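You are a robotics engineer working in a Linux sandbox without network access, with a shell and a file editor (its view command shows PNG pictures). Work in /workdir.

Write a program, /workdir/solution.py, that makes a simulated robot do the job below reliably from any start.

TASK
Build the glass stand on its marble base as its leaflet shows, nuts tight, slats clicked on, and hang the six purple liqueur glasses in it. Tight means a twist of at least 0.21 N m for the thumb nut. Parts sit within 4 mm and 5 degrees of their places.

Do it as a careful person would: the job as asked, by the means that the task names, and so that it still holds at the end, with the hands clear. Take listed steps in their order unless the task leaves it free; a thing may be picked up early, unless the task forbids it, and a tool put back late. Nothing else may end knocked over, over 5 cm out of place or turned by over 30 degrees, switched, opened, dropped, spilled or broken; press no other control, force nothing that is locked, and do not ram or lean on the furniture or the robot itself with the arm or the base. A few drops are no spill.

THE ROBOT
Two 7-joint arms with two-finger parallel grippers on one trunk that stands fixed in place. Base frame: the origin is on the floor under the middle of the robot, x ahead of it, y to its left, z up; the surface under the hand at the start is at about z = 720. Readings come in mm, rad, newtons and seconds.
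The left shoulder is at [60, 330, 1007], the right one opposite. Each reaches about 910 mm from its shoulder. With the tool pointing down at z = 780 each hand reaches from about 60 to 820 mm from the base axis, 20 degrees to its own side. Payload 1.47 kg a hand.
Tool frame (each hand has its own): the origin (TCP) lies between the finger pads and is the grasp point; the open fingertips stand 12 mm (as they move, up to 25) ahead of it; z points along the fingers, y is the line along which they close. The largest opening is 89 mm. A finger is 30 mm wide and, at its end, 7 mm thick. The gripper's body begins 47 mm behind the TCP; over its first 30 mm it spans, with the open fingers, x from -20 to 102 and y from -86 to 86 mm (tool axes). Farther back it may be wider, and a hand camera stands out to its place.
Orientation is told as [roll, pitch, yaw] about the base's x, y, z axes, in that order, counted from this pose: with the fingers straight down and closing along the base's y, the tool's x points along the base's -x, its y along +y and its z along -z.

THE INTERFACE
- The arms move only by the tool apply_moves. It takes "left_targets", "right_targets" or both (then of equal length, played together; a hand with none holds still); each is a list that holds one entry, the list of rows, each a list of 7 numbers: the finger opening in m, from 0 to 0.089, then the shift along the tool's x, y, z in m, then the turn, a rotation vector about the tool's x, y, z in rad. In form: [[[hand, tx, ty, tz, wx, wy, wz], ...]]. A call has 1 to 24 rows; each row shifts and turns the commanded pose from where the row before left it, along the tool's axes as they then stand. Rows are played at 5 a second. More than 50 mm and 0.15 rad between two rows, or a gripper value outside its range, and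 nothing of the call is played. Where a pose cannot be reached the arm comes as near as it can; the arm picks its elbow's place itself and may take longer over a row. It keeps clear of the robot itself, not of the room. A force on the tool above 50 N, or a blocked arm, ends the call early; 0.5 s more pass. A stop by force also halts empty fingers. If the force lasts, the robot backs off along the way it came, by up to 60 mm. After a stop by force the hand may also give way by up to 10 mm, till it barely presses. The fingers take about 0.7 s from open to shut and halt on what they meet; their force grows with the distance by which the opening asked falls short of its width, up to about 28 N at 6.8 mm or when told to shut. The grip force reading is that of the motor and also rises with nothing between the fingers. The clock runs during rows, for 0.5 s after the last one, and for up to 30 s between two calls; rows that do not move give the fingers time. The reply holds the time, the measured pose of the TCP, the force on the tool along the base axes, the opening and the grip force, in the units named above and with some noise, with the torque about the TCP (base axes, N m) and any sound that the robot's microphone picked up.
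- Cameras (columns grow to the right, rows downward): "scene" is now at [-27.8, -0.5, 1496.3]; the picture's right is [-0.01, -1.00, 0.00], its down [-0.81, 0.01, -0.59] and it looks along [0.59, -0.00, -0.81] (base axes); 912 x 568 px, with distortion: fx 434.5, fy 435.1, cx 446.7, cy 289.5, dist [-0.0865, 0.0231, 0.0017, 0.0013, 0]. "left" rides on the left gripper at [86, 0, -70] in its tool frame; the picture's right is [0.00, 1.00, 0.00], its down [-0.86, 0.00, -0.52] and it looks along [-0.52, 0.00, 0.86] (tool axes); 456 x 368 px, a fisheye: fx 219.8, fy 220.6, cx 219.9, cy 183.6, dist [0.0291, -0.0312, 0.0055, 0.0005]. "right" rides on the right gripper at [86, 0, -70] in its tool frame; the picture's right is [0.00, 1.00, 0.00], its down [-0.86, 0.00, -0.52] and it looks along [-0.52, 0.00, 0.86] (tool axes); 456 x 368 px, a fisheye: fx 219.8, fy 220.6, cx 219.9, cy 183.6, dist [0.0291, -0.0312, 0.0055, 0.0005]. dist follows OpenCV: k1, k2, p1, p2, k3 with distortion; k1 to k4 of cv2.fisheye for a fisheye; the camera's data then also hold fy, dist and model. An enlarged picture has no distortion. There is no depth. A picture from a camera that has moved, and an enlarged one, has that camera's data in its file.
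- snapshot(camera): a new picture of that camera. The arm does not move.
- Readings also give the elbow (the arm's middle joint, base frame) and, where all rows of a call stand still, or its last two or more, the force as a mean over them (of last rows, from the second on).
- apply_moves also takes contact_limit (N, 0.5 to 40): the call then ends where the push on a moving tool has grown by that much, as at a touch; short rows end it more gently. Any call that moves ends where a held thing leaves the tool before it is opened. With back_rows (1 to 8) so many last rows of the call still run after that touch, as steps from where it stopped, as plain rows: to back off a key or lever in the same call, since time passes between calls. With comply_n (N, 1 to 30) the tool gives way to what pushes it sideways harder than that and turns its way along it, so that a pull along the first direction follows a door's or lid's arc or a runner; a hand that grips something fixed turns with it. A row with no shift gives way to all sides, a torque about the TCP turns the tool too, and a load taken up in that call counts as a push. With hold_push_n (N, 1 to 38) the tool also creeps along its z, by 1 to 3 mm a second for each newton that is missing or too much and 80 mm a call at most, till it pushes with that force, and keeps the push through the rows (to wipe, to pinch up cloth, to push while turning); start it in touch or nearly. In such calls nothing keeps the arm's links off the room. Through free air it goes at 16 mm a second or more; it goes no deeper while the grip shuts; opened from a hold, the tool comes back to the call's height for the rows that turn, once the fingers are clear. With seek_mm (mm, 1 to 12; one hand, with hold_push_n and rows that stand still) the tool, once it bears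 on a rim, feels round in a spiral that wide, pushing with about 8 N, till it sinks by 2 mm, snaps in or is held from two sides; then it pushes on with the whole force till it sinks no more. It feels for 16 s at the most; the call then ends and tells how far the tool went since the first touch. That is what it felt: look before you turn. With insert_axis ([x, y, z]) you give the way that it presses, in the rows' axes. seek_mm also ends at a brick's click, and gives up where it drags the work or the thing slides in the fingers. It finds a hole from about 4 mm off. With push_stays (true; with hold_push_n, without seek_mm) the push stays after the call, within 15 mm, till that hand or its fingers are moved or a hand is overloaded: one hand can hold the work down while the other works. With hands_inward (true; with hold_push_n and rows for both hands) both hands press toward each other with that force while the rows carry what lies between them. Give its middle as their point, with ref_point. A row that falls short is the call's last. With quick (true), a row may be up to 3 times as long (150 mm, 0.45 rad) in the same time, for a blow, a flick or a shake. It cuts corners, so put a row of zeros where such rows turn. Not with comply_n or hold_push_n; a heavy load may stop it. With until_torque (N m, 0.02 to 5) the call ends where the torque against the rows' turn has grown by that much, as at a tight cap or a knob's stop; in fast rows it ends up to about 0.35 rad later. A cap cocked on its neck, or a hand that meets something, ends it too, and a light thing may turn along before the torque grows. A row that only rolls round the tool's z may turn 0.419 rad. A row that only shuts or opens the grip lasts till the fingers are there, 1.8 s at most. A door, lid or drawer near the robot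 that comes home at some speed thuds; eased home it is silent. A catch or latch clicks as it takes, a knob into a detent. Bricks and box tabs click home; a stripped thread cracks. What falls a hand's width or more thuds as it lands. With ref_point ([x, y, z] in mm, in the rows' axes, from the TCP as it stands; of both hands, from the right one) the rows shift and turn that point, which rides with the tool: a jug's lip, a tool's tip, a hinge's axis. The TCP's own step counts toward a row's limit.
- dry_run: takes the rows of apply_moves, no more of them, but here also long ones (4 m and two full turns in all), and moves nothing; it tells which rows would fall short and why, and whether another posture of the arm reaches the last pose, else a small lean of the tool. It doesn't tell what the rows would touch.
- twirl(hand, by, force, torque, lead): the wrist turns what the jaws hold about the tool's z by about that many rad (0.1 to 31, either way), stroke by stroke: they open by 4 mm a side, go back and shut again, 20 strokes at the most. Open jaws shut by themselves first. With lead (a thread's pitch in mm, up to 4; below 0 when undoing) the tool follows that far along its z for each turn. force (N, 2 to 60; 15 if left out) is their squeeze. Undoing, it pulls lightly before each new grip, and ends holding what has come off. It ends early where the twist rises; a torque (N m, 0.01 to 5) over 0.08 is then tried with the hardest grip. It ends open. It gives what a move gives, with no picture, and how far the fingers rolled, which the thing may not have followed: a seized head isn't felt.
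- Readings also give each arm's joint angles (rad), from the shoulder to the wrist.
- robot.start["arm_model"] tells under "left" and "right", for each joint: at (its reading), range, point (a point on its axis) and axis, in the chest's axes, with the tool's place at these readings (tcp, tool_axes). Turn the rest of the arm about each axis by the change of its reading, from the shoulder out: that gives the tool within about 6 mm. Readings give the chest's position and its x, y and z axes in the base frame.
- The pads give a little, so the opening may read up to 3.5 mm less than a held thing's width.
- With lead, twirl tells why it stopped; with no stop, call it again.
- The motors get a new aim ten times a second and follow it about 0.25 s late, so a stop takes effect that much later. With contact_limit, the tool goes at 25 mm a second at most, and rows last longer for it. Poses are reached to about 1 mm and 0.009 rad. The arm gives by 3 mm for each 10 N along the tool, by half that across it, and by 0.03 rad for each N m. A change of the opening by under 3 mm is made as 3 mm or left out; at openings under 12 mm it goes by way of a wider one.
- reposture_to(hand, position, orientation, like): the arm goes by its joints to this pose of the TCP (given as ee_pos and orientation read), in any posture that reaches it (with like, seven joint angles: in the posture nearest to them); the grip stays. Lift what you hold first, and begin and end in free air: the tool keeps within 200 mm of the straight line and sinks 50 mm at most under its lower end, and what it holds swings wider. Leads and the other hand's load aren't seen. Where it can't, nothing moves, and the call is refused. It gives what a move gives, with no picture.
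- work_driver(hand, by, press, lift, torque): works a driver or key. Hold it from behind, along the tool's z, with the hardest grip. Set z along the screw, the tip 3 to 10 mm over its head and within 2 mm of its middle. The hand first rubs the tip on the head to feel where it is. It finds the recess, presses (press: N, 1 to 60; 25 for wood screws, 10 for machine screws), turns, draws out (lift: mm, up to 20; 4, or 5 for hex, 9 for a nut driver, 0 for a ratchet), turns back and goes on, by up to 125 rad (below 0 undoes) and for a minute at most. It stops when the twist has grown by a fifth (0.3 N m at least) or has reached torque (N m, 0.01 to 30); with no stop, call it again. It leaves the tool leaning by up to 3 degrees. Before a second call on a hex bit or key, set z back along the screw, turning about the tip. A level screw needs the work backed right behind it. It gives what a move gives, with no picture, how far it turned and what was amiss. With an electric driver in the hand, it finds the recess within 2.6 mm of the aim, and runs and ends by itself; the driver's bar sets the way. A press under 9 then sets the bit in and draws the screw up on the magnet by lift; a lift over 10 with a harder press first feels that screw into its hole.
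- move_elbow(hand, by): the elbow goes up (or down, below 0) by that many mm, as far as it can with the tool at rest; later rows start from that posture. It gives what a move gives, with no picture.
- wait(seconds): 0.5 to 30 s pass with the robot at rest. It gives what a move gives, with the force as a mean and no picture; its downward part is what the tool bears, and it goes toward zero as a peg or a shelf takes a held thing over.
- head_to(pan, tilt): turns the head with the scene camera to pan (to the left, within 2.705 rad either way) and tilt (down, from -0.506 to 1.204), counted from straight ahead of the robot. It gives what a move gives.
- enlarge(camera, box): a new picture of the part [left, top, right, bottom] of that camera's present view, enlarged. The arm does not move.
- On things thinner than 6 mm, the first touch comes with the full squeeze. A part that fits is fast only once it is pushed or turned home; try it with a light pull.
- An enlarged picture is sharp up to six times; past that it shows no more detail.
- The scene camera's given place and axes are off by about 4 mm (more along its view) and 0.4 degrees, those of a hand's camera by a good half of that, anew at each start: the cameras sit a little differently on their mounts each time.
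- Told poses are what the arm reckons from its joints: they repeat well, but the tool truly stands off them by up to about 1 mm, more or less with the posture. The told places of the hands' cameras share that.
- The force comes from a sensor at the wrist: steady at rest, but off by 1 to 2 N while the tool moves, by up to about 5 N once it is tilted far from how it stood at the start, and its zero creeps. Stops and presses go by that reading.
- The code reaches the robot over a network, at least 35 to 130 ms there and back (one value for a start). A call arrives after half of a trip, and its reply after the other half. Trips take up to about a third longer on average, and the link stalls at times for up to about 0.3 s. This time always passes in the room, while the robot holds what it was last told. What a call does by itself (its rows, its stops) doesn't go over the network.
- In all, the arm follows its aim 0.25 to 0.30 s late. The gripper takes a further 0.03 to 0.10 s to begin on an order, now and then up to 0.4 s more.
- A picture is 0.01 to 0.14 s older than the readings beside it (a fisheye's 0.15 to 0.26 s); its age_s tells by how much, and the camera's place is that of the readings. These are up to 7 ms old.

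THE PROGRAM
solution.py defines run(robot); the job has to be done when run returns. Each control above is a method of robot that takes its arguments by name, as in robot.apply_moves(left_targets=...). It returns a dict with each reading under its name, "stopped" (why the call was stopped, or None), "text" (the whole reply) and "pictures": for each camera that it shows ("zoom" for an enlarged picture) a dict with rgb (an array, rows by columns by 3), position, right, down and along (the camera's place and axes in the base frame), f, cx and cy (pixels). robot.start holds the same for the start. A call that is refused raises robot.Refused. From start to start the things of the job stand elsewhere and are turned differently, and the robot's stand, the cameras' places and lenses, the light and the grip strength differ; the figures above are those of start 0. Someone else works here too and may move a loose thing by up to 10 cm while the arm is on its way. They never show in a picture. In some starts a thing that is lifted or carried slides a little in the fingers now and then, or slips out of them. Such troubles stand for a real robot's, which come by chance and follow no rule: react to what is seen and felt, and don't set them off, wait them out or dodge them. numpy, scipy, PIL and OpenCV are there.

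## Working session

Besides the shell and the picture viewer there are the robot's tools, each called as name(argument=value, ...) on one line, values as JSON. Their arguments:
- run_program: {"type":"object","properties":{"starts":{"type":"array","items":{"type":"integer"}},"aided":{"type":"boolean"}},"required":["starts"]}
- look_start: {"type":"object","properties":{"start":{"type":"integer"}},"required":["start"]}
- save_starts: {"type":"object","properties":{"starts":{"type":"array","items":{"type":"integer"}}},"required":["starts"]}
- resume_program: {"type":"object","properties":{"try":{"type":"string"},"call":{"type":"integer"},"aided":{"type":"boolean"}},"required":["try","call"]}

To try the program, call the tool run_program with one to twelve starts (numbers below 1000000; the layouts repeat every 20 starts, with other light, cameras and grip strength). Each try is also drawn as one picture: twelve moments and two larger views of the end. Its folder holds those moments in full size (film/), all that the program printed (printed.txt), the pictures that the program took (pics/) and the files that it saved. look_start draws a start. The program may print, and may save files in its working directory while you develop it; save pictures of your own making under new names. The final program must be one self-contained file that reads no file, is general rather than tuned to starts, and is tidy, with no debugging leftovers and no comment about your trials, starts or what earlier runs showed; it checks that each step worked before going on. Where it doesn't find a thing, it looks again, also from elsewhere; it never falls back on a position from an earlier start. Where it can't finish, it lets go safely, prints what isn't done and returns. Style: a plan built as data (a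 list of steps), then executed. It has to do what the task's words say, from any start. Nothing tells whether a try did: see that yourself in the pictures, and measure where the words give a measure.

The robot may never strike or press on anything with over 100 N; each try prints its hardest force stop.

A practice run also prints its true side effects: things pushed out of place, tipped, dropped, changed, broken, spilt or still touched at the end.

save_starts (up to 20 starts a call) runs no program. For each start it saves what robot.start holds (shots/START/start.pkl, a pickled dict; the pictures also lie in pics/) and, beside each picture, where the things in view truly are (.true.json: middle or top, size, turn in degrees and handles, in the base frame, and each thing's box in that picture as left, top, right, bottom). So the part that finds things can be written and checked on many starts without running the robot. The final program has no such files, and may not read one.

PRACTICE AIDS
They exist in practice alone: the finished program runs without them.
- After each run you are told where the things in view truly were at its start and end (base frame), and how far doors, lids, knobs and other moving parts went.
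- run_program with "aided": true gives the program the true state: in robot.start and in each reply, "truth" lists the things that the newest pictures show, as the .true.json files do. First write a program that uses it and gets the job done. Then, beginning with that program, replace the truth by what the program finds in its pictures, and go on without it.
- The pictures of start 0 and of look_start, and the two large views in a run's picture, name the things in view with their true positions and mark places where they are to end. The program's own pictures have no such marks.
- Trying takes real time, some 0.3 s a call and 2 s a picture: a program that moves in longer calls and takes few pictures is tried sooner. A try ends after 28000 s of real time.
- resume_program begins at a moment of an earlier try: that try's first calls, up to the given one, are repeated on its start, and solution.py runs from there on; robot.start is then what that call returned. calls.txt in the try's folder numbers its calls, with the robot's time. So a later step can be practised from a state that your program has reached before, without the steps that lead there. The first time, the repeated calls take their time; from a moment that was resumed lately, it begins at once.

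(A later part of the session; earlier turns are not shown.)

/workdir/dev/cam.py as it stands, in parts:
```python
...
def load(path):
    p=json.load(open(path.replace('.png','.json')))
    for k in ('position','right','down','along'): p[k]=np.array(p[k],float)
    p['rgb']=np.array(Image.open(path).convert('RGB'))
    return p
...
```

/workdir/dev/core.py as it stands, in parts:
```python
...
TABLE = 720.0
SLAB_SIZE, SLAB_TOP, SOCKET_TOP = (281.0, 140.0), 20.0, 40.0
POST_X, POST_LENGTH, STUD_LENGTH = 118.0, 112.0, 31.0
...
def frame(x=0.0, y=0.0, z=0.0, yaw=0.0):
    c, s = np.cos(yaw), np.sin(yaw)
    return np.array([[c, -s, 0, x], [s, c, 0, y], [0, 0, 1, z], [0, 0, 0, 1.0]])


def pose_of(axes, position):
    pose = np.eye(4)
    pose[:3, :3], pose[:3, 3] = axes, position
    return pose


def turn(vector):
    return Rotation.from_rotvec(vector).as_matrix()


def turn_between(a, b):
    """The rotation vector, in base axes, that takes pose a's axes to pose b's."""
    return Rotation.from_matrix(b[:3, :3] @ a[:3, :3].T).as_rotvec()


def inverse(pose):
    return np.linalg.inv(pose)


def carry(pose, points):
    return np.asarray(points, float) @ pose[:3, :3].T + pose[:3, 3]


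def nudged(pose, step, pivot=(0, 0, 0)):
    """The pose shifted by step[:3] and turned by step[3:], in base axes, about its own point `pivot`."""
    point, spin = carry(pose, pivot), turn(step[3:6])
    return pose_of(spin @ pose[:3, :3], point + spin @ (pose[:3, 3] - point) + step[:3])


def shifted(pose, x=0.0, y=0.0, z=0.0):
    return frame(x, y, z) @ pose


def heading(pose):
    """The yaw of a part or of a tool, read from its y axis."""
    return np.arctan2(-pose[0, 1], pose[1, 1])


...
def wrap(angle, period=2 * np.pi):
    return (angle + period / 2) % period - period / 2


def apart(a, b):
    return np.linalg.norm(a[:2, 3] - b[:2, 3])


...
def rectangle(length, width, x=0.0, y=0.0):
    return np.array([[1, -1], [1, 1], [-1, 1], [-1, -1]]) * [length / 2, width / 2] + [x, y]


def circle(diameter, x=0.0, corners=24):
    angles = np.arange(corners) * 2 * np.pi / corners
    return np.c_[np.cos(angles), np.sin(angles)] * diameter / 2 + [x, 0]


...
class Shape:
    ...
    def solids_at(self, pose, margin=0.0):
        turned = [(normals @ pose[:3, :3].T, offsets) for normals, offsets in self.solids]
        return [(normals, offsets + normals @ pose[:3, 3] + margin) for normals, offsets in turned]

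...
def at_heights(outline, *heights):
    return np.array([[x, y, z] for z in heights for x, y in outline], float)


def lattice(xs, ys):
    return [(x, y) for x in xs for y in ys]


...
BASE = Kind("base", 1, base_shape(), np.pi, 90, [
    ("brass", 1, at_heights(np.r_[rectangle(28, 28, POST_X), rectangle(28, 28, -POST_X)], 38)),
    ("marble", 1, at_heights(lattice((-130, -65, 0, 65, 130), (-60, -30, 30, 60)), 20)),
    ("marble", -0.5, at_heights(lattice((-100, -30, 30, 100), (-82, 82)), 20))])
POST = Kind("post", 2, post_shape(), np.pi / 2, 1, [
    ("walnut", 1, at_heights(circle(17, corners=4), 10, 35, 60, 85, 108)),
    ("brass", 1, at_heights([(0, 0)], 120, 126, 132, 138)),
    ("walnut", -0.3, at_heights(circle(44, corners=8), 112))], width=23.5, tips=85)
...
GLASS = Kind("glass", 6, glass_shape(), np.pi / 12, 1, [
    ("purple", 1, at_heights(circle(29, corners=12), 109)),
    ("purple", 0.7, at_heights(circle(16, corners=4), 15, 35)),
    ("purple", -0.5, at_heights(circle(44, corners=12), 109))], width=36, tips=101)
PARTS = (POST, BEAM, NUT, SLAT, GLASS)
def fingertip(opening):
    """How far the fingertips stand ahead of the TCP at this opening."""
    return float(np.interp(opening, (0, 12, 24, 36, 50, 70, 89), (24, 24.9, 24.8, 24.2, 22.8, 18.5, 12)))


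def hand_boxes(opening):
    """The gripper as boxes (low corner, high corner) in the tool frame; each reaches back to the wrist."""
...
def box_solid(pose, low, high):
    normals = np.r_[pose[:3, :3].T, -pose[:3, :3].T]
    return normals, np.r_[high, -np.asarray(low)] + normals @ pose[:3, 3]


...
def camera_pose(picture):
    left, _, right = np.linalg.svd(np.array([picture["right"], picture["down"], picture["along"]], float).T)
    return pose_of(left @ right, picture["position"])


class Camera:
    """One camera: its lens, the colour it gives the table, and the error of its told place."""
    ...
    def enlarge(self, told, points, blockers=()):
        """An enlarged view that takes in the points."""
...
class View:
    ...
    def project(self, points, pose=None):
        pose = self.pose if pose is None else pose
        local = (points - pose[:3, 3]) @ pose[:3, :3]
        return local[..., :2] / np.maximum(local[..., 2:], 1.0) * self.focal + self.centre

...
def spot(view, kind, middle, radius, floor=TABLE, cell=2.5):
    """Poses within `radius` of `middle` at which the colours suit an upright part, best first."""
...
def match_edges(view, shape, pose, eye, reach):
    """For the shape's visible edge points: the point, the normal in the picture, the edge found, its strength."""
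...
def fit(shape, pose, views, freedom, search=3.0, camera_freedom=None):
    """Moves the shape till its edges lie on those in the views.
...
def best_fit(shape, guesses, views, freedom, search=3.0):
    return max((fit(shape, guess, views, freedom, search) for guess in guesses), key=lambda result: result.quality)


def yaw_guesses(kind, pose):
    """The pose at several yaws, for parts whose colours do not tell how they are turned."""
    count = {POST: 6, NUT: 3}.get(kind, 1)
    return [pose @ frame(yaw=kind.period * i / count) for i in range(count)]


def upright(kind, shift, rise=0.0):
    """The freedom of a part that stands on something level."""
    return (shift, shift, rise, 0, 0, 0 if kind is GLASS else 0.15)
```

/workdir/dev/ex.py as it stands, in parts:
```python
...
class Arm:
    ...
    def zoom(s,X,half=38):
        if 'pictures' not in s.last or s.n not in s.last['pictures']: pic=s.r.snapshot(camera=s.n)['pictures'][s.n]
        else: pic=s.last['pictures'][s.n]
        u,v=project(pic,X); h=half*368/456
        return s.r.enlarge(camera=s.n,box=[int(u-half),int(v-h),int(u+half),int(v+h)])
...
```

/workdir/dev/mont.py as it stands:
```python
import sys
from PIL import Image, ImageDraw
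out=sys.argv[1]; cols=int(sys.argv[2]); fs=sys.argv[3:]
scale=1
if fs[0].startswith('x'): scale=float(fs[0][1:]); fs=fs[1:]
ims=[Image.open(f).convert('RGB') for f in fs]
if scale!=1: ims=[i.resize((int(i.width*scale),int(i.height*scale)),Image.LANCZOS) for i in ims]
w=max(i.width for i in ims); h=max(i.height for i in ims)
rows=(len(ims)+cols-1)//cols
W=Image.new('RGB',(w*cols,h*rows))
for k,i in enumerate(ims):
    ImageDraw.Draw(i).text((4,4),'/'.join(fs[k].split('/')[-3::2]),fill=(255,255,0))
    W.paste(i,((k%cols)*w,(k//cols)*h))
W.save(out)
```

View /workdir/view/a.png

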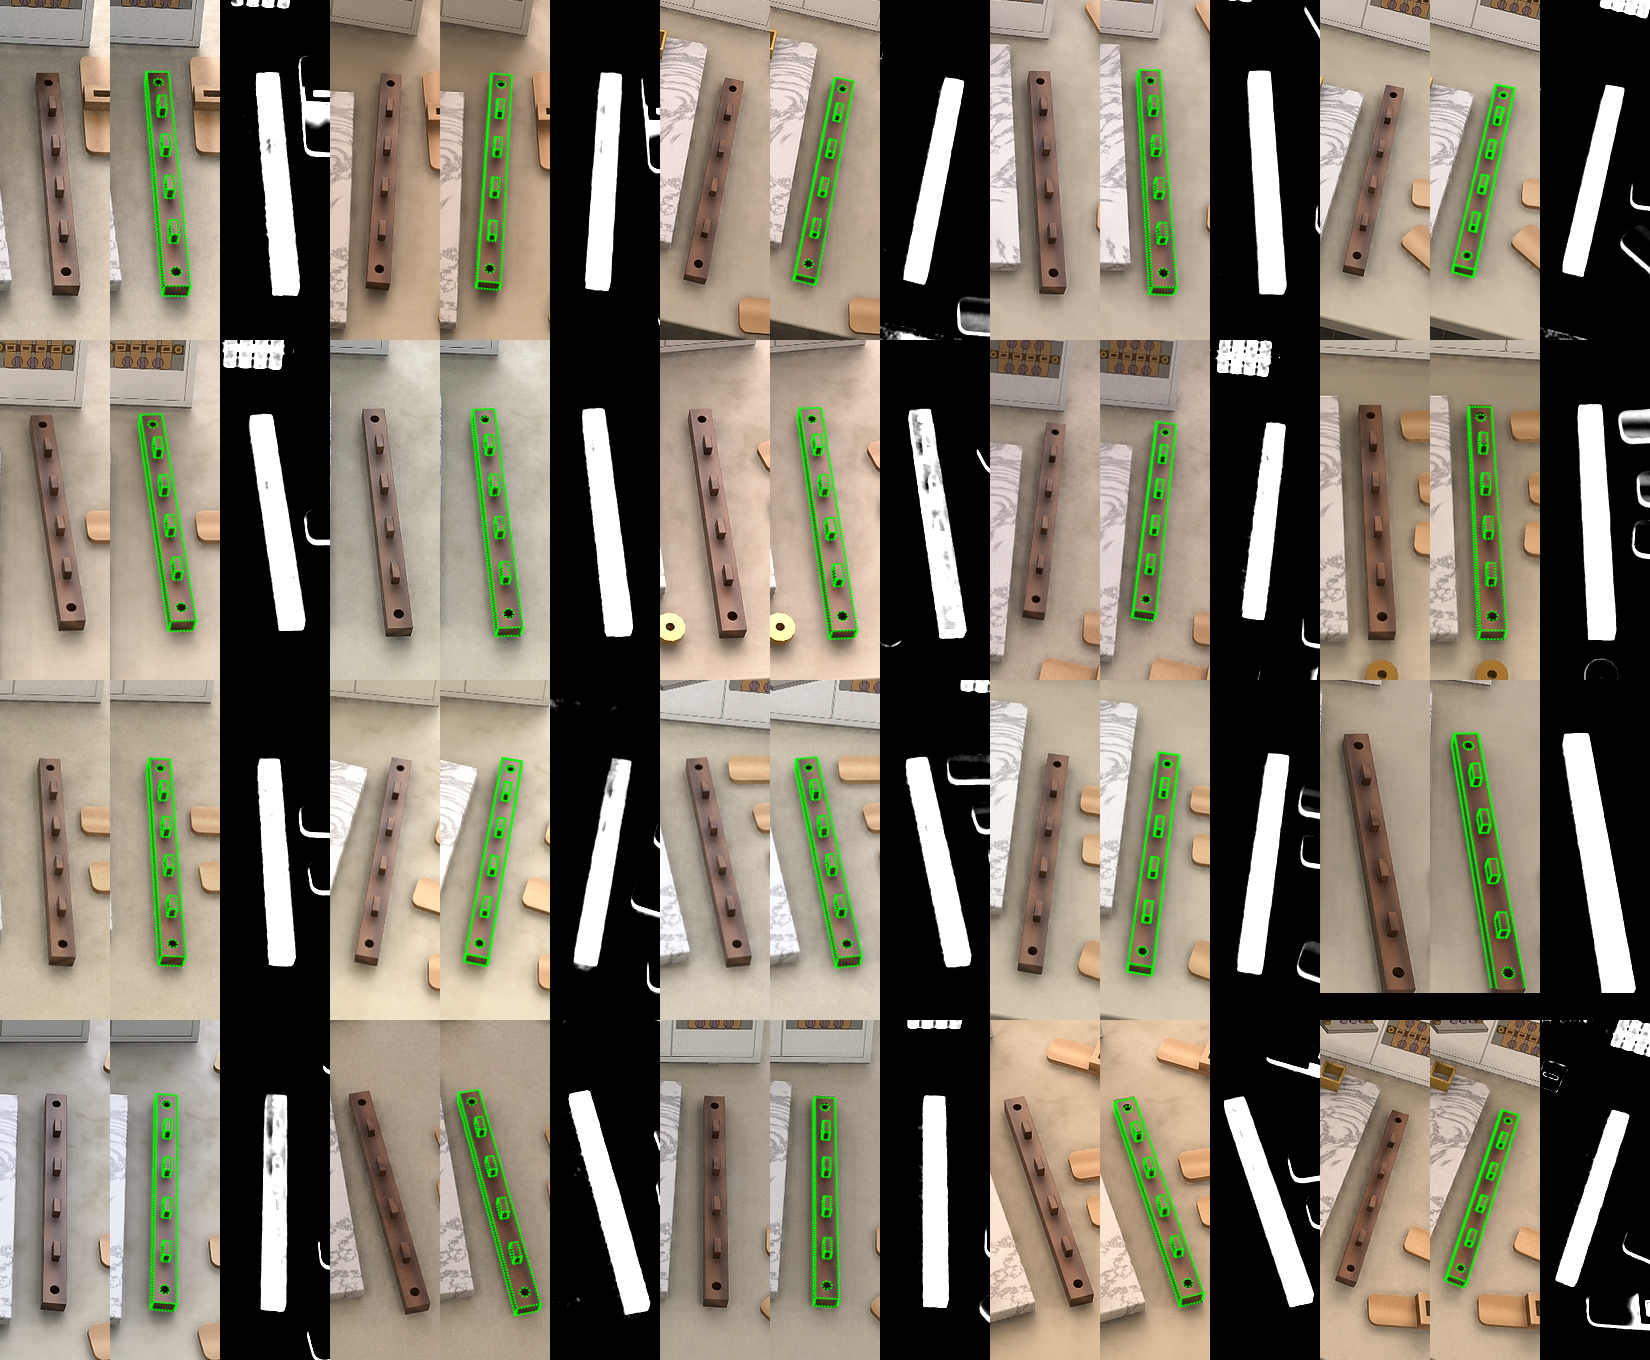

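```bash
cd /workdir; cat > src/c_arm.py <<'EOF'
# ----------------------------------------------------------------------------------------------- arms

DOWN = np.diag([-1.0, 1.0, -1.0, 1.0])
REACH = 640.0
READY_JOINTS = [0.0, -0.65, -0.43, 2.46, -0.27, 1.29, -2.09]


def tilt_of(tool):
    """The rotation vector that leans a tool from straight down to where it points."""
    axis = np.cross([0, 0, -1], tool[:3, 2])
    return axis / (np.linalg.norm(axis) + 1e-12) * np.arccos(np.clip(-tool[2, 2], -1, 1))


def tool_at(position, yaw, tilt=(0, 0, 0)):
    return pose_of(turn(tilt) @ (frame(yaw=yaw) @ DOWN)[:3, :3], position)


class Arm:
    """One arm with its gripper and its camera."""

    def __init__(self, robot, name):
        self.robot, self.name, self.side = robot, name, 1 if name == "left" else -1
        self.read(robot.start)
        chest = pose_of(np.transpose(robot.start["chest axes"]), robot.start["chest position"])
        self.shoulder = carry(chest, (60, 330 * self.side, 0))
        self.rest = tool_at((330, 480 * self.side, 1000), 1.3 * self.side)
        self.camera = Camera(robot, name)
        self.mount = inverse(self.pose) @ camera_pose(self.camera.lens)
        self.opening = min(89.0, self.width)

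    def read(self, reply):
        axes = Rotation.from_euler("xyz", reply[self.name + "_orientation"]).as_matrix()
        self.pose = pose_of(axes, reply[self.name + "_ee_pos"]) @ DOWN
        self.force, self.torque = (np.array(reply[self.name + key]) for key in ("_ft_force", "_wrist_torque"))
        self.width, self.joints = reply[self.name + "_grip_width"], reply[self.name + "_joint angles"]
        self.stopped, self.text = reply.get("stopped"), reply.get("text", "")

    def stretch(self, tool):
        """How far the wrist is from the shoulder with the tool at this pose."""
        x, y, z = carry(inverse(tool), self.shoulder)
        return np.hypot(np.hypot(x, y) - 76, z + 247)

    def azimuth(self, position):
        return np.arctan2(position[1] - self.shoulder[1], position[0] - self.shoulder[0])

    def wrist(self, tool):
        """The wrist's roll from its end stop, from 0 to a full turn."""
        yaw = heading(nudged(tool, np.r_[0, 0, 0, -tilt_of(tool)]))
        return self.side * (yaw - self.azimuth(tool[:3, 3])) % (2 * np.pi)

    def reaches(self, tool):
        return self.stretch(tool) < REACH and 0.15 < self.wrist(tool) < 6.1

    def leaned(self, tool):
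        """The pose, leaning outwards as much as it takes to be within reach."""
        outwards = self.azimuth(tool[:3, 3])
        step = 0.01 * np.array([0, 0, 0, np.sin(outwards), -np.cos(outwards), 0])
        for _ in range(100):
            if self.stretch(tool) < REACH:
                break
            tool = nudged(tool, step)
        return tool

    def line(self, start, goal, step=45.0):
        """Poses along the straight way to the goal, rolling the wrist the way that its stops allow."""
        wrists = np.array([self.wrist(start), self.wrist(goal)])
        if np.linalg.norm(turn_between(start, goal)) < 0.3 and abs(wrists[1] - wrists[0]) > np.pi:
            wrists[1] = wrists[0] + wrap(wrists[1] - wrists[0])
        elif start is self.pose:
            wrists[0] = self.joints[6] + np.pi + wrap(wrists[0] - self.joints[6] - np.pi)
        ends = np.array([np.r_[tool[:3, 3], tilt_of(tool), wrist] for tool, wrist in zip((start, goal), wrists)])
        count = max(1, int(np.ceil(np.linalg.norm(ends[1, :3] - ends[0, :3]) / step)))
        while True:
            poses = [tool_at(row[:3], self.azimuth(row) + self.side * row[6], row[3:6])
                     for row in np.linspace(ends[0], ends[1], count + 1)]
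            poses = [start] + [self.leaned(pose) for pose in poses[1:-1]] + [goal]
            if count > 90 or max(np.linalg.norm(turn_between(*pair)) for pair in zip(poses, poses[1:])) < 0.145:
                return poses[1:]
            count += 1 + count // 8

    def rows(self, poses):
        steps = [inverse(before) @ after for before, after in zip([self.pose] + poses, poses)]
        return [[self.opening / 1000, *(step[:3, 3] / 1000).tolist(),
                 *Rotation.from_matrix(step[:3, :3]).as_rotvec().tolist()] for step in steps]

    def follow(self, poses, **options):
        """Plays the poses; False if the robot ended the move early."""
        rows = self.rows(poses)
        for first in range(0, len(rows), 24):
            self.read(self.robot.apply_moves(**{self.name + "_targets": [rows[first:first + 24]]}, **options))
            if self.stopped:
                return False
        return True

    def go(self, goal, step=45.0, **options):
        return self.follow(self.line(self.pose, goal, step), **options)

    def stay(self, rows=3, **options):
        return self.follow([self.pose] * rows, **options)

    def settle(self, goal, tolerance=0.35):
        """Goes to a pose near by, and corrects what the arm misses it by."""
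        for _ in range(4):
            if np.linalg.norm(goal[:3, 3] - self.pose[:3, 3]) < tolerance and \
                    np.linalg.norm(turn_between(self.pose, goal)) < 0.01 * tolerance:
                break
            self.follow(self.line(self.pose, goal, 15) + [goal])

    def grip(self, opening):
        self.opening = float(np.clip(opening, 0, 89))
        self.stay(1)

    def look(self, points, blockers=()):
        """An enlarged view of the points from where the hand is."""
        hand = [box_solid(self.pose, low - 1.5, high + 1.5) for low, high in hand_boxes(self.width) if high[0] < 80]
        return self.camera.enlarge(self.pose @ self.mount, points, hand + list(blockers))


EOF
cat > dev/hooks.py <<'EOF'

# ---- dev hooks
import time as _time, os as _os, sys as _sys
from PIL import Image as _Image
np.set_printoptions(precision=2,suppress=True,linewidth=170)
_N=[0]
def dbg(tag,view,items=()):
    im=view.rgb.copy()
    for shape,pose in items:
        pts=match_edges(view,shape,pose,view.pose,3)[0]
        for u in view.project(carry(pose,pts)): cv2.circle(im,tuple(np.round(u*16).astype(int)),8,(0,255,0),-1,cv2.LINE_AA,4)
    cv2.putText(im,tag,(4,26),0,0.45,(255,255,0),1,cv2.LINE_AA)
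    _N[0]+=1; _Image.fromarray(im).save('d%03d_%s.jpg'%(_N[0],tag.split()[0]),quality=90)
def P(p): return '(%.1f %.1f %.1f | %.3f %.3f %.3f)'%(*p[:3,3],*(tilt_of(p if p[2,2]<0 else p@DOWN)[:2]),heading(p))
def brief(a,tag=''):
    print(tag,a.name,P(a.pose),'F',a.force,'T',a.torque,'w',a.width,'|',a.stopped,'|',' '.join(l for l in a.text.split('\n') if not l.startswith(('left_','right_','time_s','chest','head'))))
EOF
cat > dev/e1.py <<'EOF'

def bounds(shape,pose,m=12):
    lo,hi=shape.points.min(0)-m,shape.points.max(0)+m
    return carry(pose,at_heights(lattice((lo[0],hi[0]),(lo[1],hi[1])),lo[2]+m,hi[2]-m/2))
def area(c,r,z0=TABLE,z1=TABLE+120): return at_heights(rectangle(2*r,2*r,c[0],c[1]),z0,z1)
def survey(robot,L,R):
    for a in (L,R):
        a.go(a.rest); brief(a,'park'); print(a.joints)
    cam=Camera(robot,'scene'); told=camera_pose(cam.lens)
    v=cam.enlarge(told,at_heights(lattice((230,850),(-400,520)),720,850))
    base=best_fit(BASE.shape,spot(v,BASE,(520,50),300,cell=4),[v],upright(BASE,5,3),5).pose
    base=frame(*base[:2,3],TABLE,wrap(heading(base),np.pi)); print('base',P(base))
    c=base[:3,3]; found={k:[] for k in PARTS}
    for ys in ((-470,30),(-30,400)):
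        v=cam.enlarge(told,at_heights(lattice((c[0]-260,c[0]+280),c[1]+np.array(ys)),720,800))
        for k in PARTS:
            found[k]+=[best_fit(k.shape,yaw_guesses(k,g),[v],upright(k,4),3) for g in spot(v,k,c,480)]
    parts={}
    for k in PARTS:
        keep=[]
        for r in sorted(found[k],key=lambda r:-r.quality):
            q=carry(inverse(base),r.pose[:3,3])
            if abs(q[0])<145 and abs(q[1])<70: continue
            if all(apart(r.pose,q.pose)>25 for q in keep): keep.append(r)
        parts[k]=[r.pose for r in keep[:k.count]]; print(k.name,[P(p) for p in parts[k]],[round(r.quality,2) for r in keep[:k.count+1]])
    return base,parts
def calibrate(a,base):
    views=[]; s=base@frame(-POST_X,0,SOCKET_TOP)
    for h,w in ((150,0.7),(60,0.7),(60,2.3),(130,3.8)):
        g=tool_at(s[:3,3]+[0,0,h],a.azimuth(s[:3,3])+a.side*w); a.go(g); a.stay(2)
        views.append(a.look(area(s[:3,3],35 if h<100 else 80,740,760)))
    r=fit(BASE.shape,base,views[:1],upright(BASE,8),8); print('cal0',P(r.pose),r.quality)
    r=fit(BASE.shape,r.pose,views,upright(BASE,5),5,(2,2,2,.005,.005,.005)); print('cal1',P(r.pose),r.quality,a.camera.correction[:3,3],turn_between(np.eye(4),a.camera.correction)*1000)
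    r=fit(BASE.shape,r.pose,views,upright(BASE,5),1.5,(1,1,1,.002,.002,.002)); print('cal2',P(r.pose),r.quality,a.camera.correction[:3,3],turn_between(np.eye(4),a.camera.correction)*1000)
    for v in views:
        q=fit(BASE.shape,r.pose,[v],upright(BASE,2),1.5); print('   ',P(q.pose@frame(-POST_X)),q.quality); dbg('cal',v,[(BASE.shape,r.pose)])
    return r.pose
def cruise(a,goal,z):
    up=a.pose.copy(); up[2,3]=max(z,up[2,3]); a.go(a.leaned(up))
    over=goal.copy(); over[2,3]=max(z,goal[2,3]); a.go(a.leaned(over)); a.go(a.leaned(goal))
def pick_yaw(a,pose,period,w0=1.0):
    c=[pose@frame(yaw=i*period) for i in range(int(round(2*np.pi/period)))]
    c=[p for p in c if 0.15<a.wrist(p@DOWN)<6.1]
    return min(c,key=lambda p:abs(a.wrist(p@DOWN)-w0))
def pick(a,k,pose,w0=1.0,z=930):
    pose=pick_yaw(a,pose,k.period,w0); G=frame(z=k.tips+fingertip(k.width))@DOWN
    a.grip(k.width+16)
    cruise(a,shifted(pose@G,z=k.height-k.tips+30),z); a.stay(2)
    v=a.look(bounds(k.shape,pose))
    r=best_fit(k.shape,yaw_guesses(k,pose),[v],upright(k,6),6); r=fit(k.shape,r.pose,[v],upright(k,2),2); print('close',k.name,P(pose),P(r.pose),r.quality); dbg('close '+k.name,v,[(k.shape,r.pose)])
    pose=pick_yaw(a,r.pose,k.period,w0)
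    a.settle(shifted(pose@G,z=k.height-k.tips+10))
    a.go(pose@G,10,contact_limit=8); brief(a,'down'); a.settle(pose@G)
    a.grip(k.width-9); brief(a,'grip')
    held=inverse(a.pose)@pose
    a.go(shifted(a.pose,z=25),10); a.stay(2); brief(a,'lift')
    return inhand(a,k,held)
def inhand(a,k,held):
    v=a.look(bounds(k.shape,a.pose@held))
    r=fit(k.shape,a.pose@held,[v],(1.5,1.5,1.5,.03,.03,0 if k is GLASS else .03),3); new=inverse(a.pose)@r.pose
    print('inhand',k.name,P(held),P(new),round(r.quality,2),r.points); dbg('held '+k.name,v,[(k.shape,r.pose)])
    return new
EOF
cat > dev/e2.py <<'EOF'
def run(robot):
    L,R=Arm(robot,'left'),Arm(robot,'right')
    base,parts=survey(robot,L,R)
    base=calibrate(L,base)
    for x,post in zip((POST_X,-POST_X),parts[POST]):
        held=pick(L,POST,post)
        T=pick_yaw(L,base@frame(x,0,SLAB_TOP),np.pi/2,1.0)
        T=min((T@frame(yaw=i*np.pi/2) for i in range(4)),key=lambda t:abs(L.wrist(t@inverse(held))-1))
        cruise(L,shifted(T@inverse(held),z=45),1010); L.stay(2)
        held=inhand(L,POST,held)
        v=L.look(area(T[:3,3],35,740,760),POST.shape.solids_at(L.pose@held,2))
        r=fit(BASE.shape,base,[v],(2,2,0,0,0,0.003),3); print('base',P(base),P(r.pose),r.quality); dbg('socket',v,[(BASE.shape,r.pose)])
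        T=r.pose@inverse(base)@T
        L.settle(shifted(T@inverse(held),z=25)); brief(L,'over'); print(P(T@inverse(held)))
        L.go(shifted(T@inverse(held),z=-3),3,contact_limit=6); brief(L,'in')
        L.stay(5,hold_push_n=15); brief(L,'push')
        L.grip(40); brief(L,'open')
        L.go(shifted(L.pose,z=90)); L.stay(2)
        v=L.look(bounds(POST.shape,T)); r=fit(POST.shape,T,[v],(1.5,1.5,1.5,.03,.03,.03),3); print('placed',P(T),P(r.pose),r.quality); dbg('placed',v,[(POST.shape,r.pose)])
    cruise(L,L.rest,1000)
EOF
cat > dev/build.sh <<'EOF'
#!/bin/bash
# build.sh [dev files...]  -> /workdir/solution.py ; always also dev/core.py
cd /workdir; cat src/*.py > dev/core.py
if [ -n "$1" ]; then cat dev/core.py dev/hooks.py "$@" > solution.py; else cp dev/core.py solution.py; fi
python -m py_compile solution.py
EOF
dev/build.sh dev/e1.py dev/e2.py; python -c "
import pickle; s=pickle.load(open('shots/4/start.pkl','rb')); print(s.keys()); print(s['chest axes'], s['arm_model']['left'])"
```

```text
dict_keys(['stopped', 'text', 'time_s', 'left_ee_pos', 'left_orientation', 'left_ft_force', 'left_wrist_torque', 'left_grip_width', 'left_grasp_force', 'left_joint angles', 'left_elbow', 'right_ee_pos', 'right_orientation', 'right_ft_force', 'right_wrist_torque', 'right_grip_width', 'right_grasp_force', 'right_joint angles', 'right_elbow', 'chest position', 'chest axes', 'head pan, tilt', 'pictures', 'arm_model'])
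[[1.0, 0.0, 0.0], [0.0, 1.0, 0.0], [0.0, 0.0, 1.0]] {'at': [1.23814, -0.50178, -1.05208, 2.03087, -0.43965, 1.39399, -2.81347], 'range': [[-3.05433, 3.05433], [-2.02458, 2.05949], [-3.05433, 3.05433], [-0.05236, 3.15905], [-3.05433, 3.05433], [-1.65806, 3.10669], [-3.05433, 3.05433]], 'point': [[60.0, 330.0, 0.0], [60.0, 330.0, 0.0], [14.0, 463.2, 256.9], [64.5, 456.5, 269.4], [406.1, 375.5, 278.4], [406.1, 375.5, 278.4], [478.1, 351.2, 181.4]], 'axis': [[0.0, 0.0, -1.0], [0.9452, 0.3265, 0.0], [0.1571, -0.4547, -0.8767], [0.22, 0.8815, -0.4177], [-0.9324, 0.3159, 0.1755], [0.3211, 0.947, 0.0015], [-0.0008, -0.0013, 1.0]], 'slides': [False, False, False, False, False, False, False], 'tcp': [478.3, 351.4, 31.6], 'tool_axes': [[-1.0, -0.0012, -0.0008], [-0.0012, 1.0, 0.0013], [0.0008, 0.0013, -1.0]]}
```

run_program(starts=[8])

```text
start 8: the program ran to its end; ended at 105 s after 85 calls; force stops 0; side effects: none; picture: runs/011_start8/film.png
truly, at the start (base frame, mm): 
truly, at the end (base frame, mm): 
 tool got
push left (568.4 71.9 849.4 | 0.007 -0.008 0.014) F [-1.5  0.7  4.3] T [-0.02  0.12  0.03] w 24.1 | None | left joints allow a turn about the tool's z of: [0.175, -6.283]
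open left (568.3 71.9 849.3 | 0.007 -0.010 0.012) F [0.2 0.2 0.2] T [-0.03  0.04  0.  ] w 39.9 | None | left joints allow a turn about the tool's z of: [0.175, -6.283]
placed (568.3 72.1 740.0 | 0.000 0.000 0.016) (568.7 72.2 742.5 | -0.004 -0.011 0.015) 0.7913297349863379
close post (491.5 326.1 720.0 | 0.000 0.000 1.042) (494.3 329.6 720.0 | 0.000 0.000 1.176) 0.6682517753305062
down left (494.2 328.5 829.7 | 0.003 0.001 1.175) F [0.4 0.  0.2] T [-0.01  0.07  0.  ] w 39.9 | None | left joints allow a turn about the tool's z of: [0.873, -5.76]
grip left (494.4 329.7 829.8 | 0.003 0.001 1.175) F [0.4 0.2 0.2] T [-0.03  0.05  0.  ] w 24.1 | None | left joints allow a turn about the tool's z of: [0.873, -5.76]
lift left (495.0 329.9 855.2 | 0.003 0.001 1.175) F [ 0.2  0.1 -0.2] T [-0.03  0.04 -0.01] w 24.1 | None | left joints allow a turn about the tool's z of: [1.047, -5.76]
inhand post (0.4 -0.2 109.8 | 0.002 0.002 -0.001) (1.1 -1.0 107.7 | 0.015 0.004 -0.002) 0.94 256
inhand post (1.1 -1.0 107.7 | 0.015 0.004 -0.002) (0.9 -1.0 106.8 | 0.013 -0.003 -0.001) 0.94 251
base (450.5 69.7 720.0 | 0.000 0.000 0.016) (450.5 69.9 720.0 | 0.000 0.000 0.018) 0.750499683139602
over left (333.6 67.0 871.9 | 0.016 0.007 0.016) F [ 0.4  0.3 -0.5] T [-0.04  0.07  0.  ] w 24.1 | None | left joints allow a turn about the tool's z of: [1.396, -5.411]
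(333.7 67.3 846.8 | 0.013 0.003 0.017)
in left (332.9 66.7 849.9 | 0.016 0.000 0.016) F [-0.1 -0.5  0.5] T [-0.07  0.07 -0.02] w 24.1 | stopped in row 10 (left hand): the force on the tool changed by as much as was asked; the commanded pose now lies on the row's line, as far along as the tool got | left joints allow a turn about the tool's z of: [1.396, -5.236] stopped in row 10 (left hand): the force on the tool changed by as much as was asked; the commanded pose now lies on the row's line, as far along as the tool got
push left (333.5 66.3 849.8 | 0.017 0.003 0.016) F [-4.   2.5 15. ] T [0.14 0.29 0.01] w 24.1 | None | left joints allow a turn about the tool's z of: [1.396, -5.236]
open left (333.3 66.5 849.7 | 0.017 0.000 0.016) F [0.3 0.  0.3] T [-0.01  0.05  0.  ] w 39.9 | None | left joints allow a turn about the tool's z of: [1.396, -5.236]
placed (332.5 67.8 740.0 | 0.000 0.000 0.018) (332.2 67.9 743.5 | -0.004 -0.014 0.020) 0.821553006904294
```

```bash
cd /workdir; cat runs/011_start8/printed.txt | cut -c1-220 | head -50; ls runs/011_start8; python dev/mont.py view/a.png 4 runs/011_start8/d0*.jpg
```

```text
park left (329.5 479.9 999.7 | -0.005 -0.001 1.299) F [ 0.2  0.2 -0.1] T [-0.02  0.03  0.  ] w 88.8 | None | left joints allow a turn about the tool's z of: [2.094, -6.283]
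[0.283, -0.74, -0.616, 2.45, -0.407, 1.349, -1.95]
park right (329.8 -480.3 1000.2 | 0.004 -0.002 -1.300) F [-0.2 -0.1 -0.1] T [ 0.03 -0.03  0.01] w 88.8 | None | right joints allow a turn about the tool's z of: [6.283, -2.094]
[0.483, -0.853, -0.742, 2.435, -0.536, 1.428, -1.817]
base (454.2 70.2 720.0 | 0.000 0.000 0.019)
post ['(447.2 341.2 720.0 | 0.000 0.000 0.341)', '(491.5 326.1 720.0 | 0.000 0.000 1.042)'] [0.9, 0.66, 0.59]
beam ['(504.5 -32.8 720.0 | 0.000 0.000 -0.020)'] [0.94, 0.79]
nut ['(625.1 267.2 720.0 | 0.000 0.000 0.136)', '(292.7 235.1 720.0 | 0.000 0.000 -0.041)'] [0.93, 0.9, 0.62]
slat ['(472.4 -157.3 720.0 | 0.000 0.000 1.242)', '(604.9 -188.8 720.0 | 0.000 0.000 2.743)', '(367.2 -151.9 720.0 | 0.000 0.000 0.001)', '(299.9 -110.1 720.0 | 0.000 0.000 3.032)'] [1.0, 0.94, 0.89, 0.86, 0.39]
glass ['(460.1 185.4 720.0 | 0.000 0.000 -0.000)', '(355.9 281.8 720.0 | 0.000 0.000 -0.000)', '(419.3 257.6 720.0 | 0.000 0.000 -0.000)', '(507.4 254.7 720.0 | 0.000 0.000 -0.000)', '(530.5 187.2 720.0 | 0.000 0.000 -0.
cal0 (450.2 68.4 720.0 | 0.000 0.000 0.016) 0.7709029795781007
cal1 (450.5 69.7 720.0 | 0.000 0.000 0.016) 0.6972293903035574 [ 2.1  -0.64 -1.14] [-5.13 -3.31 -2.39]
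cal2 (450.5 69.7 720.0 | 0.000 0.000 0.016) 0.6977233433695346 [ 2.17 -0.77 -1.22] [-5.69 -3.63 -2.48]
    (332.6 67.7 720.0 | 0.000 0.000 0.018) 0.9409881421452724
    (332.3 67.7 720.0 | 0.000 0.000 0.024) 0.5661938826520695
    (332.6 67.9 720.0 | 0.000 0.000 0.018) 0.8112399206313655
    (333.3 67.7 720.0 | 0.000 0.000 0.018) 0.7721534606195317
close post (447.2 341.2 720.0 | 0.000 0.000 0.341) (445.0 341.9 720.0 | 0.000 0.000 1.921) 0.7660096078428354
down left (445.0 342.2 830.4 | 0.000 0.000 0.351) F [0.  0.4 0.1] T [-0.06  0.    0.  ] w 39.3 | None | left joints allow a turn about the tool's z of: [1.047, -5.76]
grip left (445.2 341.8 829.3 | -0.001 -0.003 0.351) F [0.  0.2 0.2] T [-0.04  0.    0.  ] w 24.1 | None | left joints allow a turn about the tool's z of: [1.047, -5.76]
lift left (444.6 342.1 855.0 | 0.001 -0.002 0.351) F [ 0.2  0.  -0.4] T [-0.01  0.04  0.  ] w 24.1 | None | left joints allow a turn about the tool's z of: [1.047, -5.76]
inhand post (0.4 0.4 109.3 | -0.002 0.002 0.001) (0.3 -0.2 108.5 | 0.006 0.006 0.005) 0.85 260
inhand post (0.3 -0.2 108.5 | 0.006 0.006 0.005) (0.7 -0.3 107.8 | 0.005 0.006 -0.001) 0.9 257
base (450.5 69.7 720.0 | 0.000 0.000 0.016) (450.3 70.2 720.0 | 0.000 0.000 0.016) 0.6475552468581012
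over left (568.3 71.8 872.8 | 0.011 -0.011 0.012) F [ 0.2  0.3 -0.4] T [-0.06  0.03 -0.01] w 24.1 | None | left joints allow a turn about the tool's z of: [0.175, -6.283]
(568.3 71.9 847.8 | 0.006 -0.006 0.016)
in left (568.1 71.3 868.4 | 0.011 -0.009 0.012) F [-0.5  0.2 -0.1] T [-0.04  0.07 -0.01] w 24.1 | stopped in row 4 (left hand): the force on the tool changed by as much as was asked; the commanded pose now lies on the ro
push left (568.4 71.9 849.4 | 0.007 -0.008 0.014) F [-1.5  0.7  4.3] T [-0.02  0.12  0.03] w 24.1 | None | left joints allow a turn about the tool's z of: [0.175, -6.283]
open left (568.3 71.9 849.3 | 0.007 -0.010 0.012) F [0.2 0.2 0.2] T [-0.03  0.04  0.  ] w 39.9 | None | left joints allow a turn about the tool's z of: [0.175, -6.283]
placed (568.3 72.1 740.0 | 0.000 0.000 0.016) (568.7 72.2 742.5 | -0.004 -0.011 0.015) 0.7913297349863379
close post (491.5 326.1 720.0 | 0.000 0.000 1.042) (494.3 329.6 720.0 | 0.000 0.000 1.176) 0.6682517753305062
down left (494.2 328.5 829.7 | 0.003 0.001 1.175) F [0.4 0.  0.2] T [-0.01  0.07  0.  ] w 39.9 | None | left joints allow a turn about the tool's z of: [0.873, -5.76]
grip left (494.4 329.7 829.8 | 0.003 0.001 1.175) F [0.4 0.2 0.2] T [-0.03  0.05  0.  ] w 24.1 | None | left joints allow a turn about the tool's z of: [0.873, -5.76]
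lift left (495.0 329.9 855.2 | 0.003 0.001 1.175) F [ 0.2  0.1 -0.2] T [-0.03  0.04 -0.01] w 24.1 | None | left joints allow a turn about the tool's z of: [1.047, -5.76]
inhand post (0.4 -0.2 109.8 | 0.002 0.002 -0.001) (1.1 -1.0 107.7 | 0.015 0.004 -0.002) 0.94 256
inhand post (1.1 -1.0 107.7 | 0.015 0.004 -0.002) (0.9 -1.0 106.8 | 0.013 -0.003 -0.001) 0.94 251
base (450.5 69.7 720.0 | 0.000 0.000 0.016) (450.5 69.9 720.0 | 0.000 0.000 0.018) 0.750499683139602
over left (333.6 67.0 871.9 | 0.016 0.007 0.016) F [ 0.4  0.3 -0.5] T [-0.04  0.07  0.  ] w 24.1 | None | left joints allow a turn about the tool's z of: [1.396, -5.411]
(333.7 67.3 846.8 | 0.013 0.003 0.017)
in left (332.9 66.7 849.9 | 0.016 0.000 0.016) F [-0.1 -0.5  0.5] T [-0.07  0.07 -0.02] w 24.1 | stopped in row 10 (left hand): the force on the tool changed by as much as was asked; the commanded pose now lies on the ro
push left (333.5 66.3 849.8 | 0.017 0.003 0.016) F [-4.   2.5 15. ] T [0.14 0.29 0.01] w 24.1 | None | left joints allow a turn about the tool's z of: [1.396, -5.236]
open left (333.3 66.5 849.7 | 0.017 0.000 0.016) F [0.3 0.  0.3] T [-0.01  0.05  0.  ] w 39.9 | None | left joints allow a turn about the tool's z of: [1.396, -5.236]
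placed (332.5 67.8 740.0 | 0.000 0.000 0.018) (332.2 67.9 743.5 | -0.004 -0.014 0.020) 0.821553006904294
calls.txt
d001_cal.jpg
d002_cal.jpg
d003_cal.jpg
d004_cal.jpg
d005_close.jpg
d006_held.jpg
d007_held.jpg
d008_socket.jpg
d009_placed.jpg
d010_close.jpg
d011_held.jpg
d012_held.jpg
d013_socket.jpg
d014_placed.jpg
film
film.png
pics
printed.txt
solution.py
```

View /workdir/view/a.png

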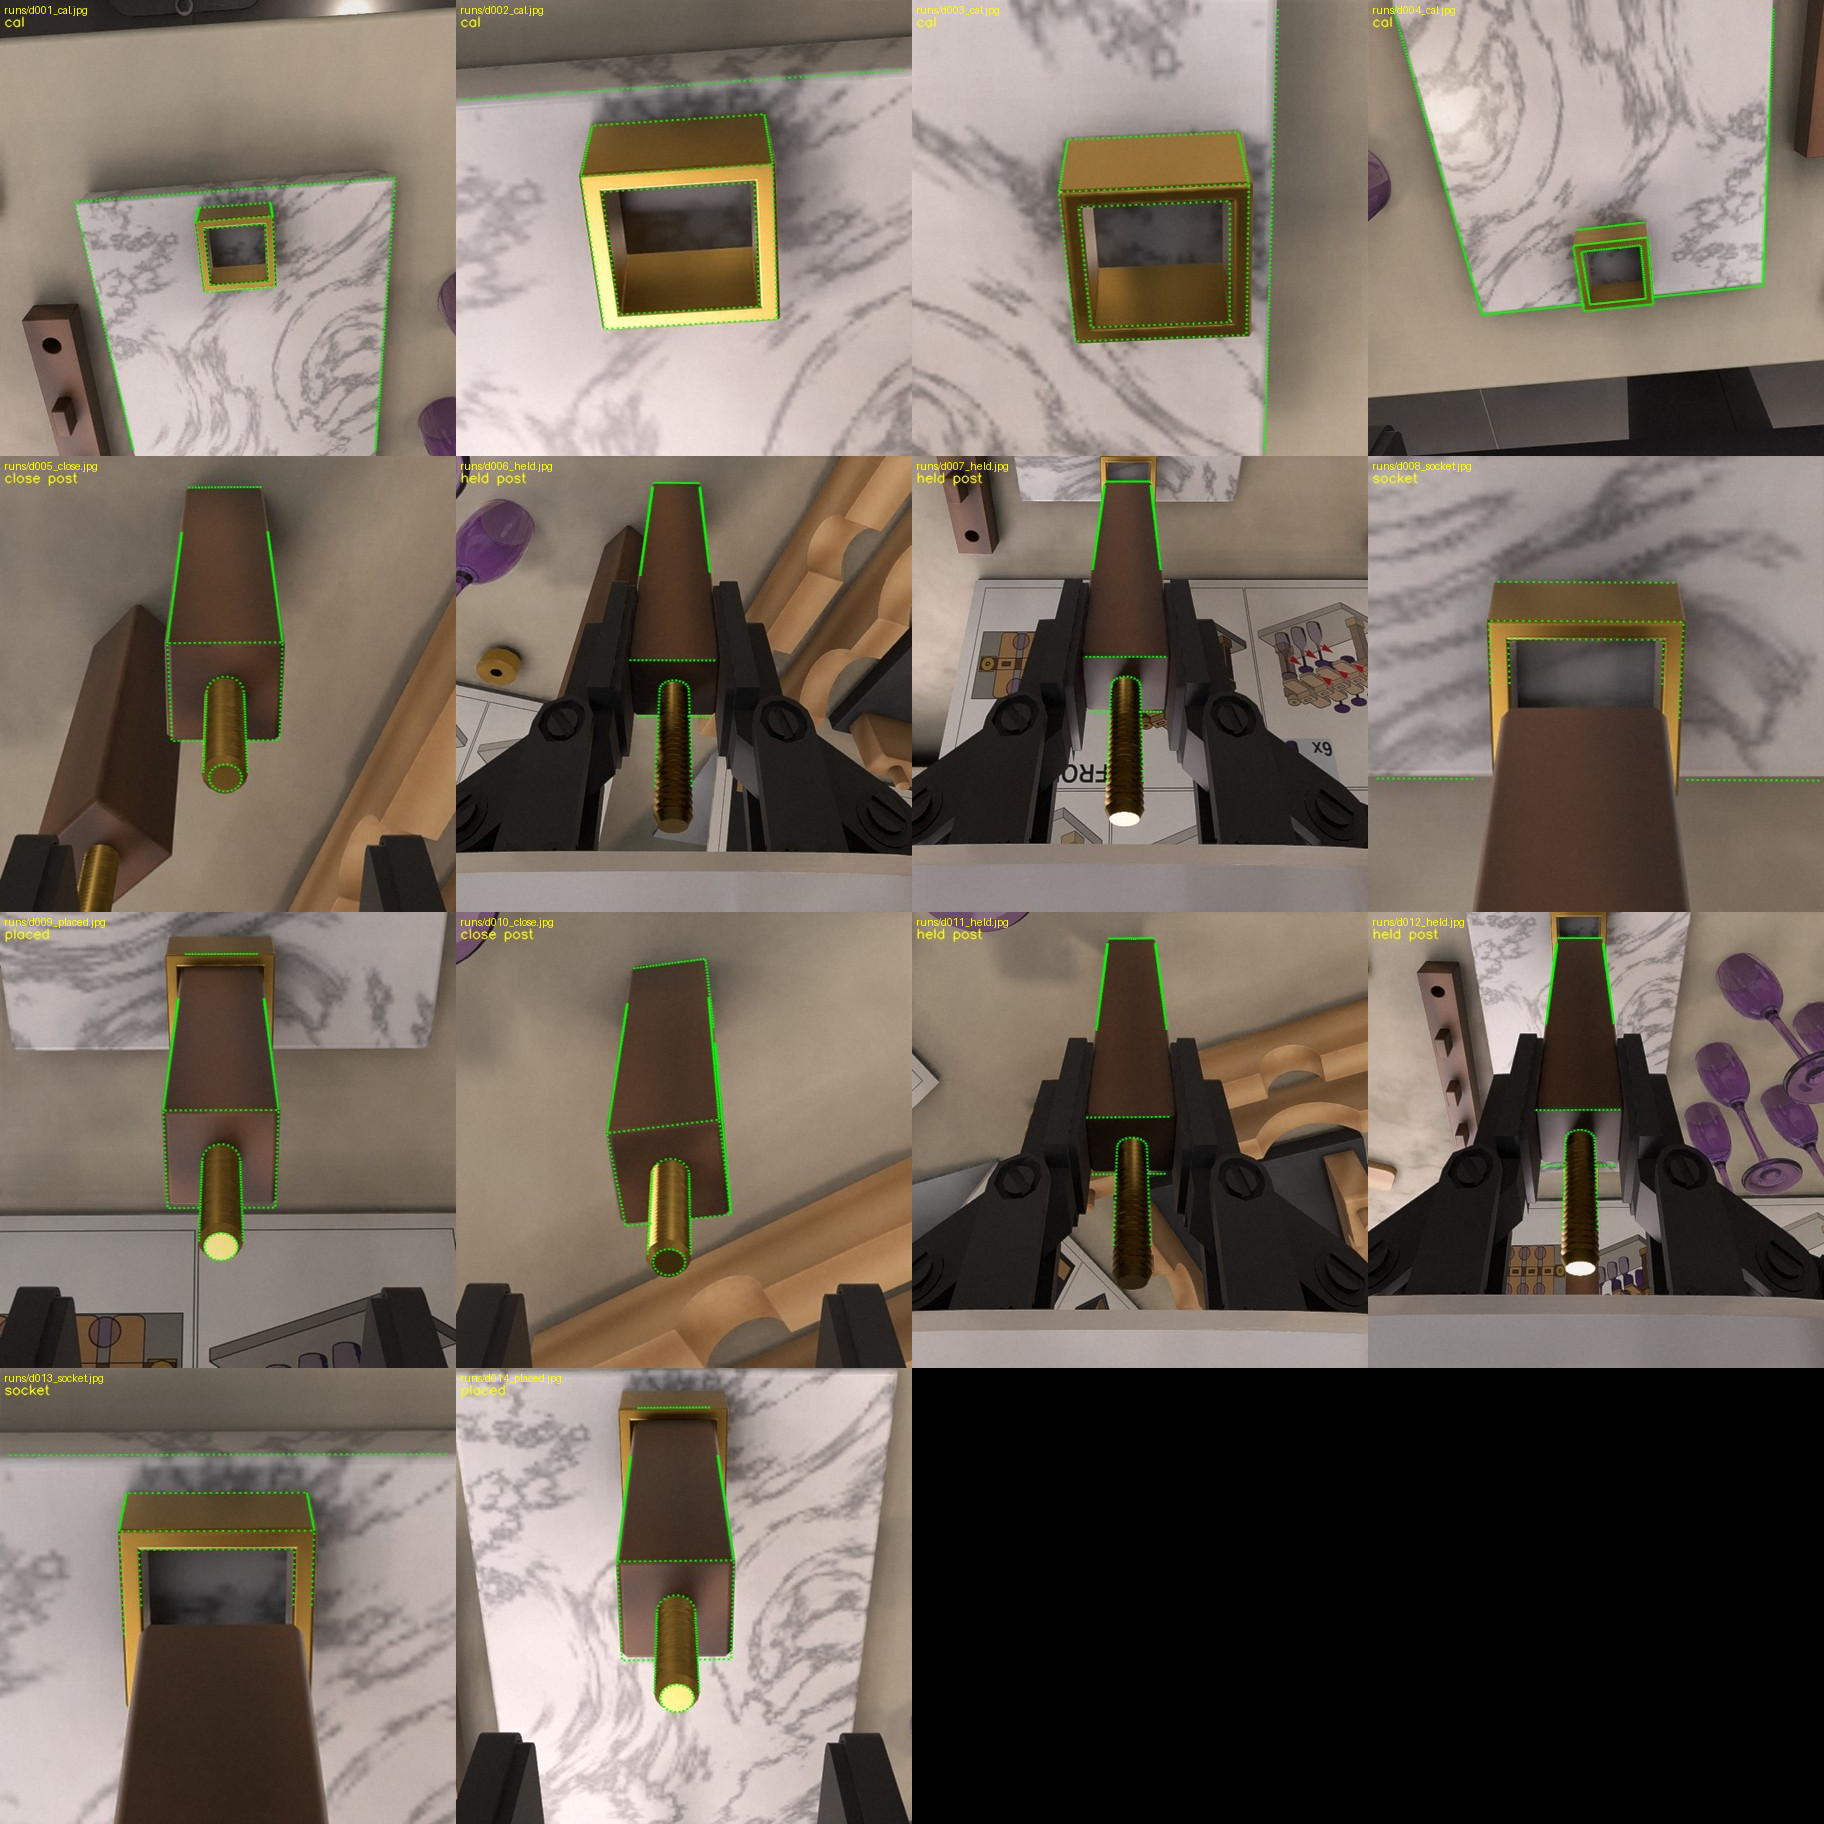

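```bash
cd /workdir; head -20 runs/011_start8/calls.txt | cut -c1-200; tail -3 runs/011_start8/calls.txt | cut -c1-200; ls runs/011_start8/pics | head -20; python - <<'EOF'
from PIL import Image
import glob
f=sorted(glob.glob('/workdir/runs/011_start8/pics/*zoom.png'))
print(f)
a=Image.open(f[8]).crop((160,0,300,140)).resize((700,700),Image.LANCZOS)
b=Image.open(f[10]).crop((100,100,360,360)).resize((700,700),Image.LANCZOS)
c=Image.open(f[7]).crop((120,150,320,350)).resize((700,700),Image.LANCZOS)
W=Image.new('RGB',(2100,700)); W.paste(a,(0,0)); W.paste(b,(700,0)); W.paste(c,(1400,0)); W.save('/workdir/view/a.png')
EOF
```

```text
1 2.6 s apply_moves
2 5.6 s apply_moves
3 5.6 s enlarge
4 5.9 s enlarge
5 6.9 s enlarge
6 11.7 s apply_moves
7 13.5 s apply_moves
8 13.5 s enlarge
9 14.5 s apply_moves
10 15.5 s apply_moves
11 15.5 s enlarge
12 18.5 s apply_moves
13 19.5 s apply_moves
14 19.5 s enlarge
15 22.5 s apply_moves
16 23.5 s apply_moves
17 23.5 s enlarge
18 25.1 s apply_moves
19 25.9 s apply_moves
20 30.9 s apply_moves
83 99.3 s apply_moves
84 103.2 s apply_moves
85 104.8 s apply_moves
000_left.json
000_left.png
000_right.json
000_right.png
000_scene.json
000_scene.png
004_zoom.json
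004_zoom.png
005_zoom.json
005_zoom.png
006_zoom.json
006_zoom.png
010_zoom.json
010_zoom.png
013_zoom.json
013_zoom.png
017_zoom.json
017_zoom.png
020_zoom.json
020_zoom.png
['/workdir/runs/011_start8/pics/004_zoom.png', '/workdir/runs/011_start8/pics/005_zoom.png', '/workdir/runs/011_start8/pics/006_zoom.png', '/workdir/runs/011_start8/pics/010_zoom.png', '/workdir/runs/011_start8/pics/013_zoom.png', '/workdir/runs/011_start8/pics/017_zoom.png', '/workdir/runs/011_start8/pics/020_zoom.png', '/workdir/runs/011_start8/pics/028_zoom.png', '/workdir/runs/011_start8/pics/040_zoom.png', '/workdir/runs/011_start8/pics/046_zoom.png', '/workdir/runs/011_start8/pics/047_zoom.png', '/workdir/runs/011_start8/pics/059_zoom.png', '/workdir/runs/011_start8/pics/066_zoom.png', '/workdir/runs/011_start8/pics/079_zoom.png', '/workdir/runs/011_start8/pics/085_zoom.png', '/workdir/runs/011_start8/pics/086_zoom.png', '/workdir/runs/011_start8/pics/098_zoom.png']
```

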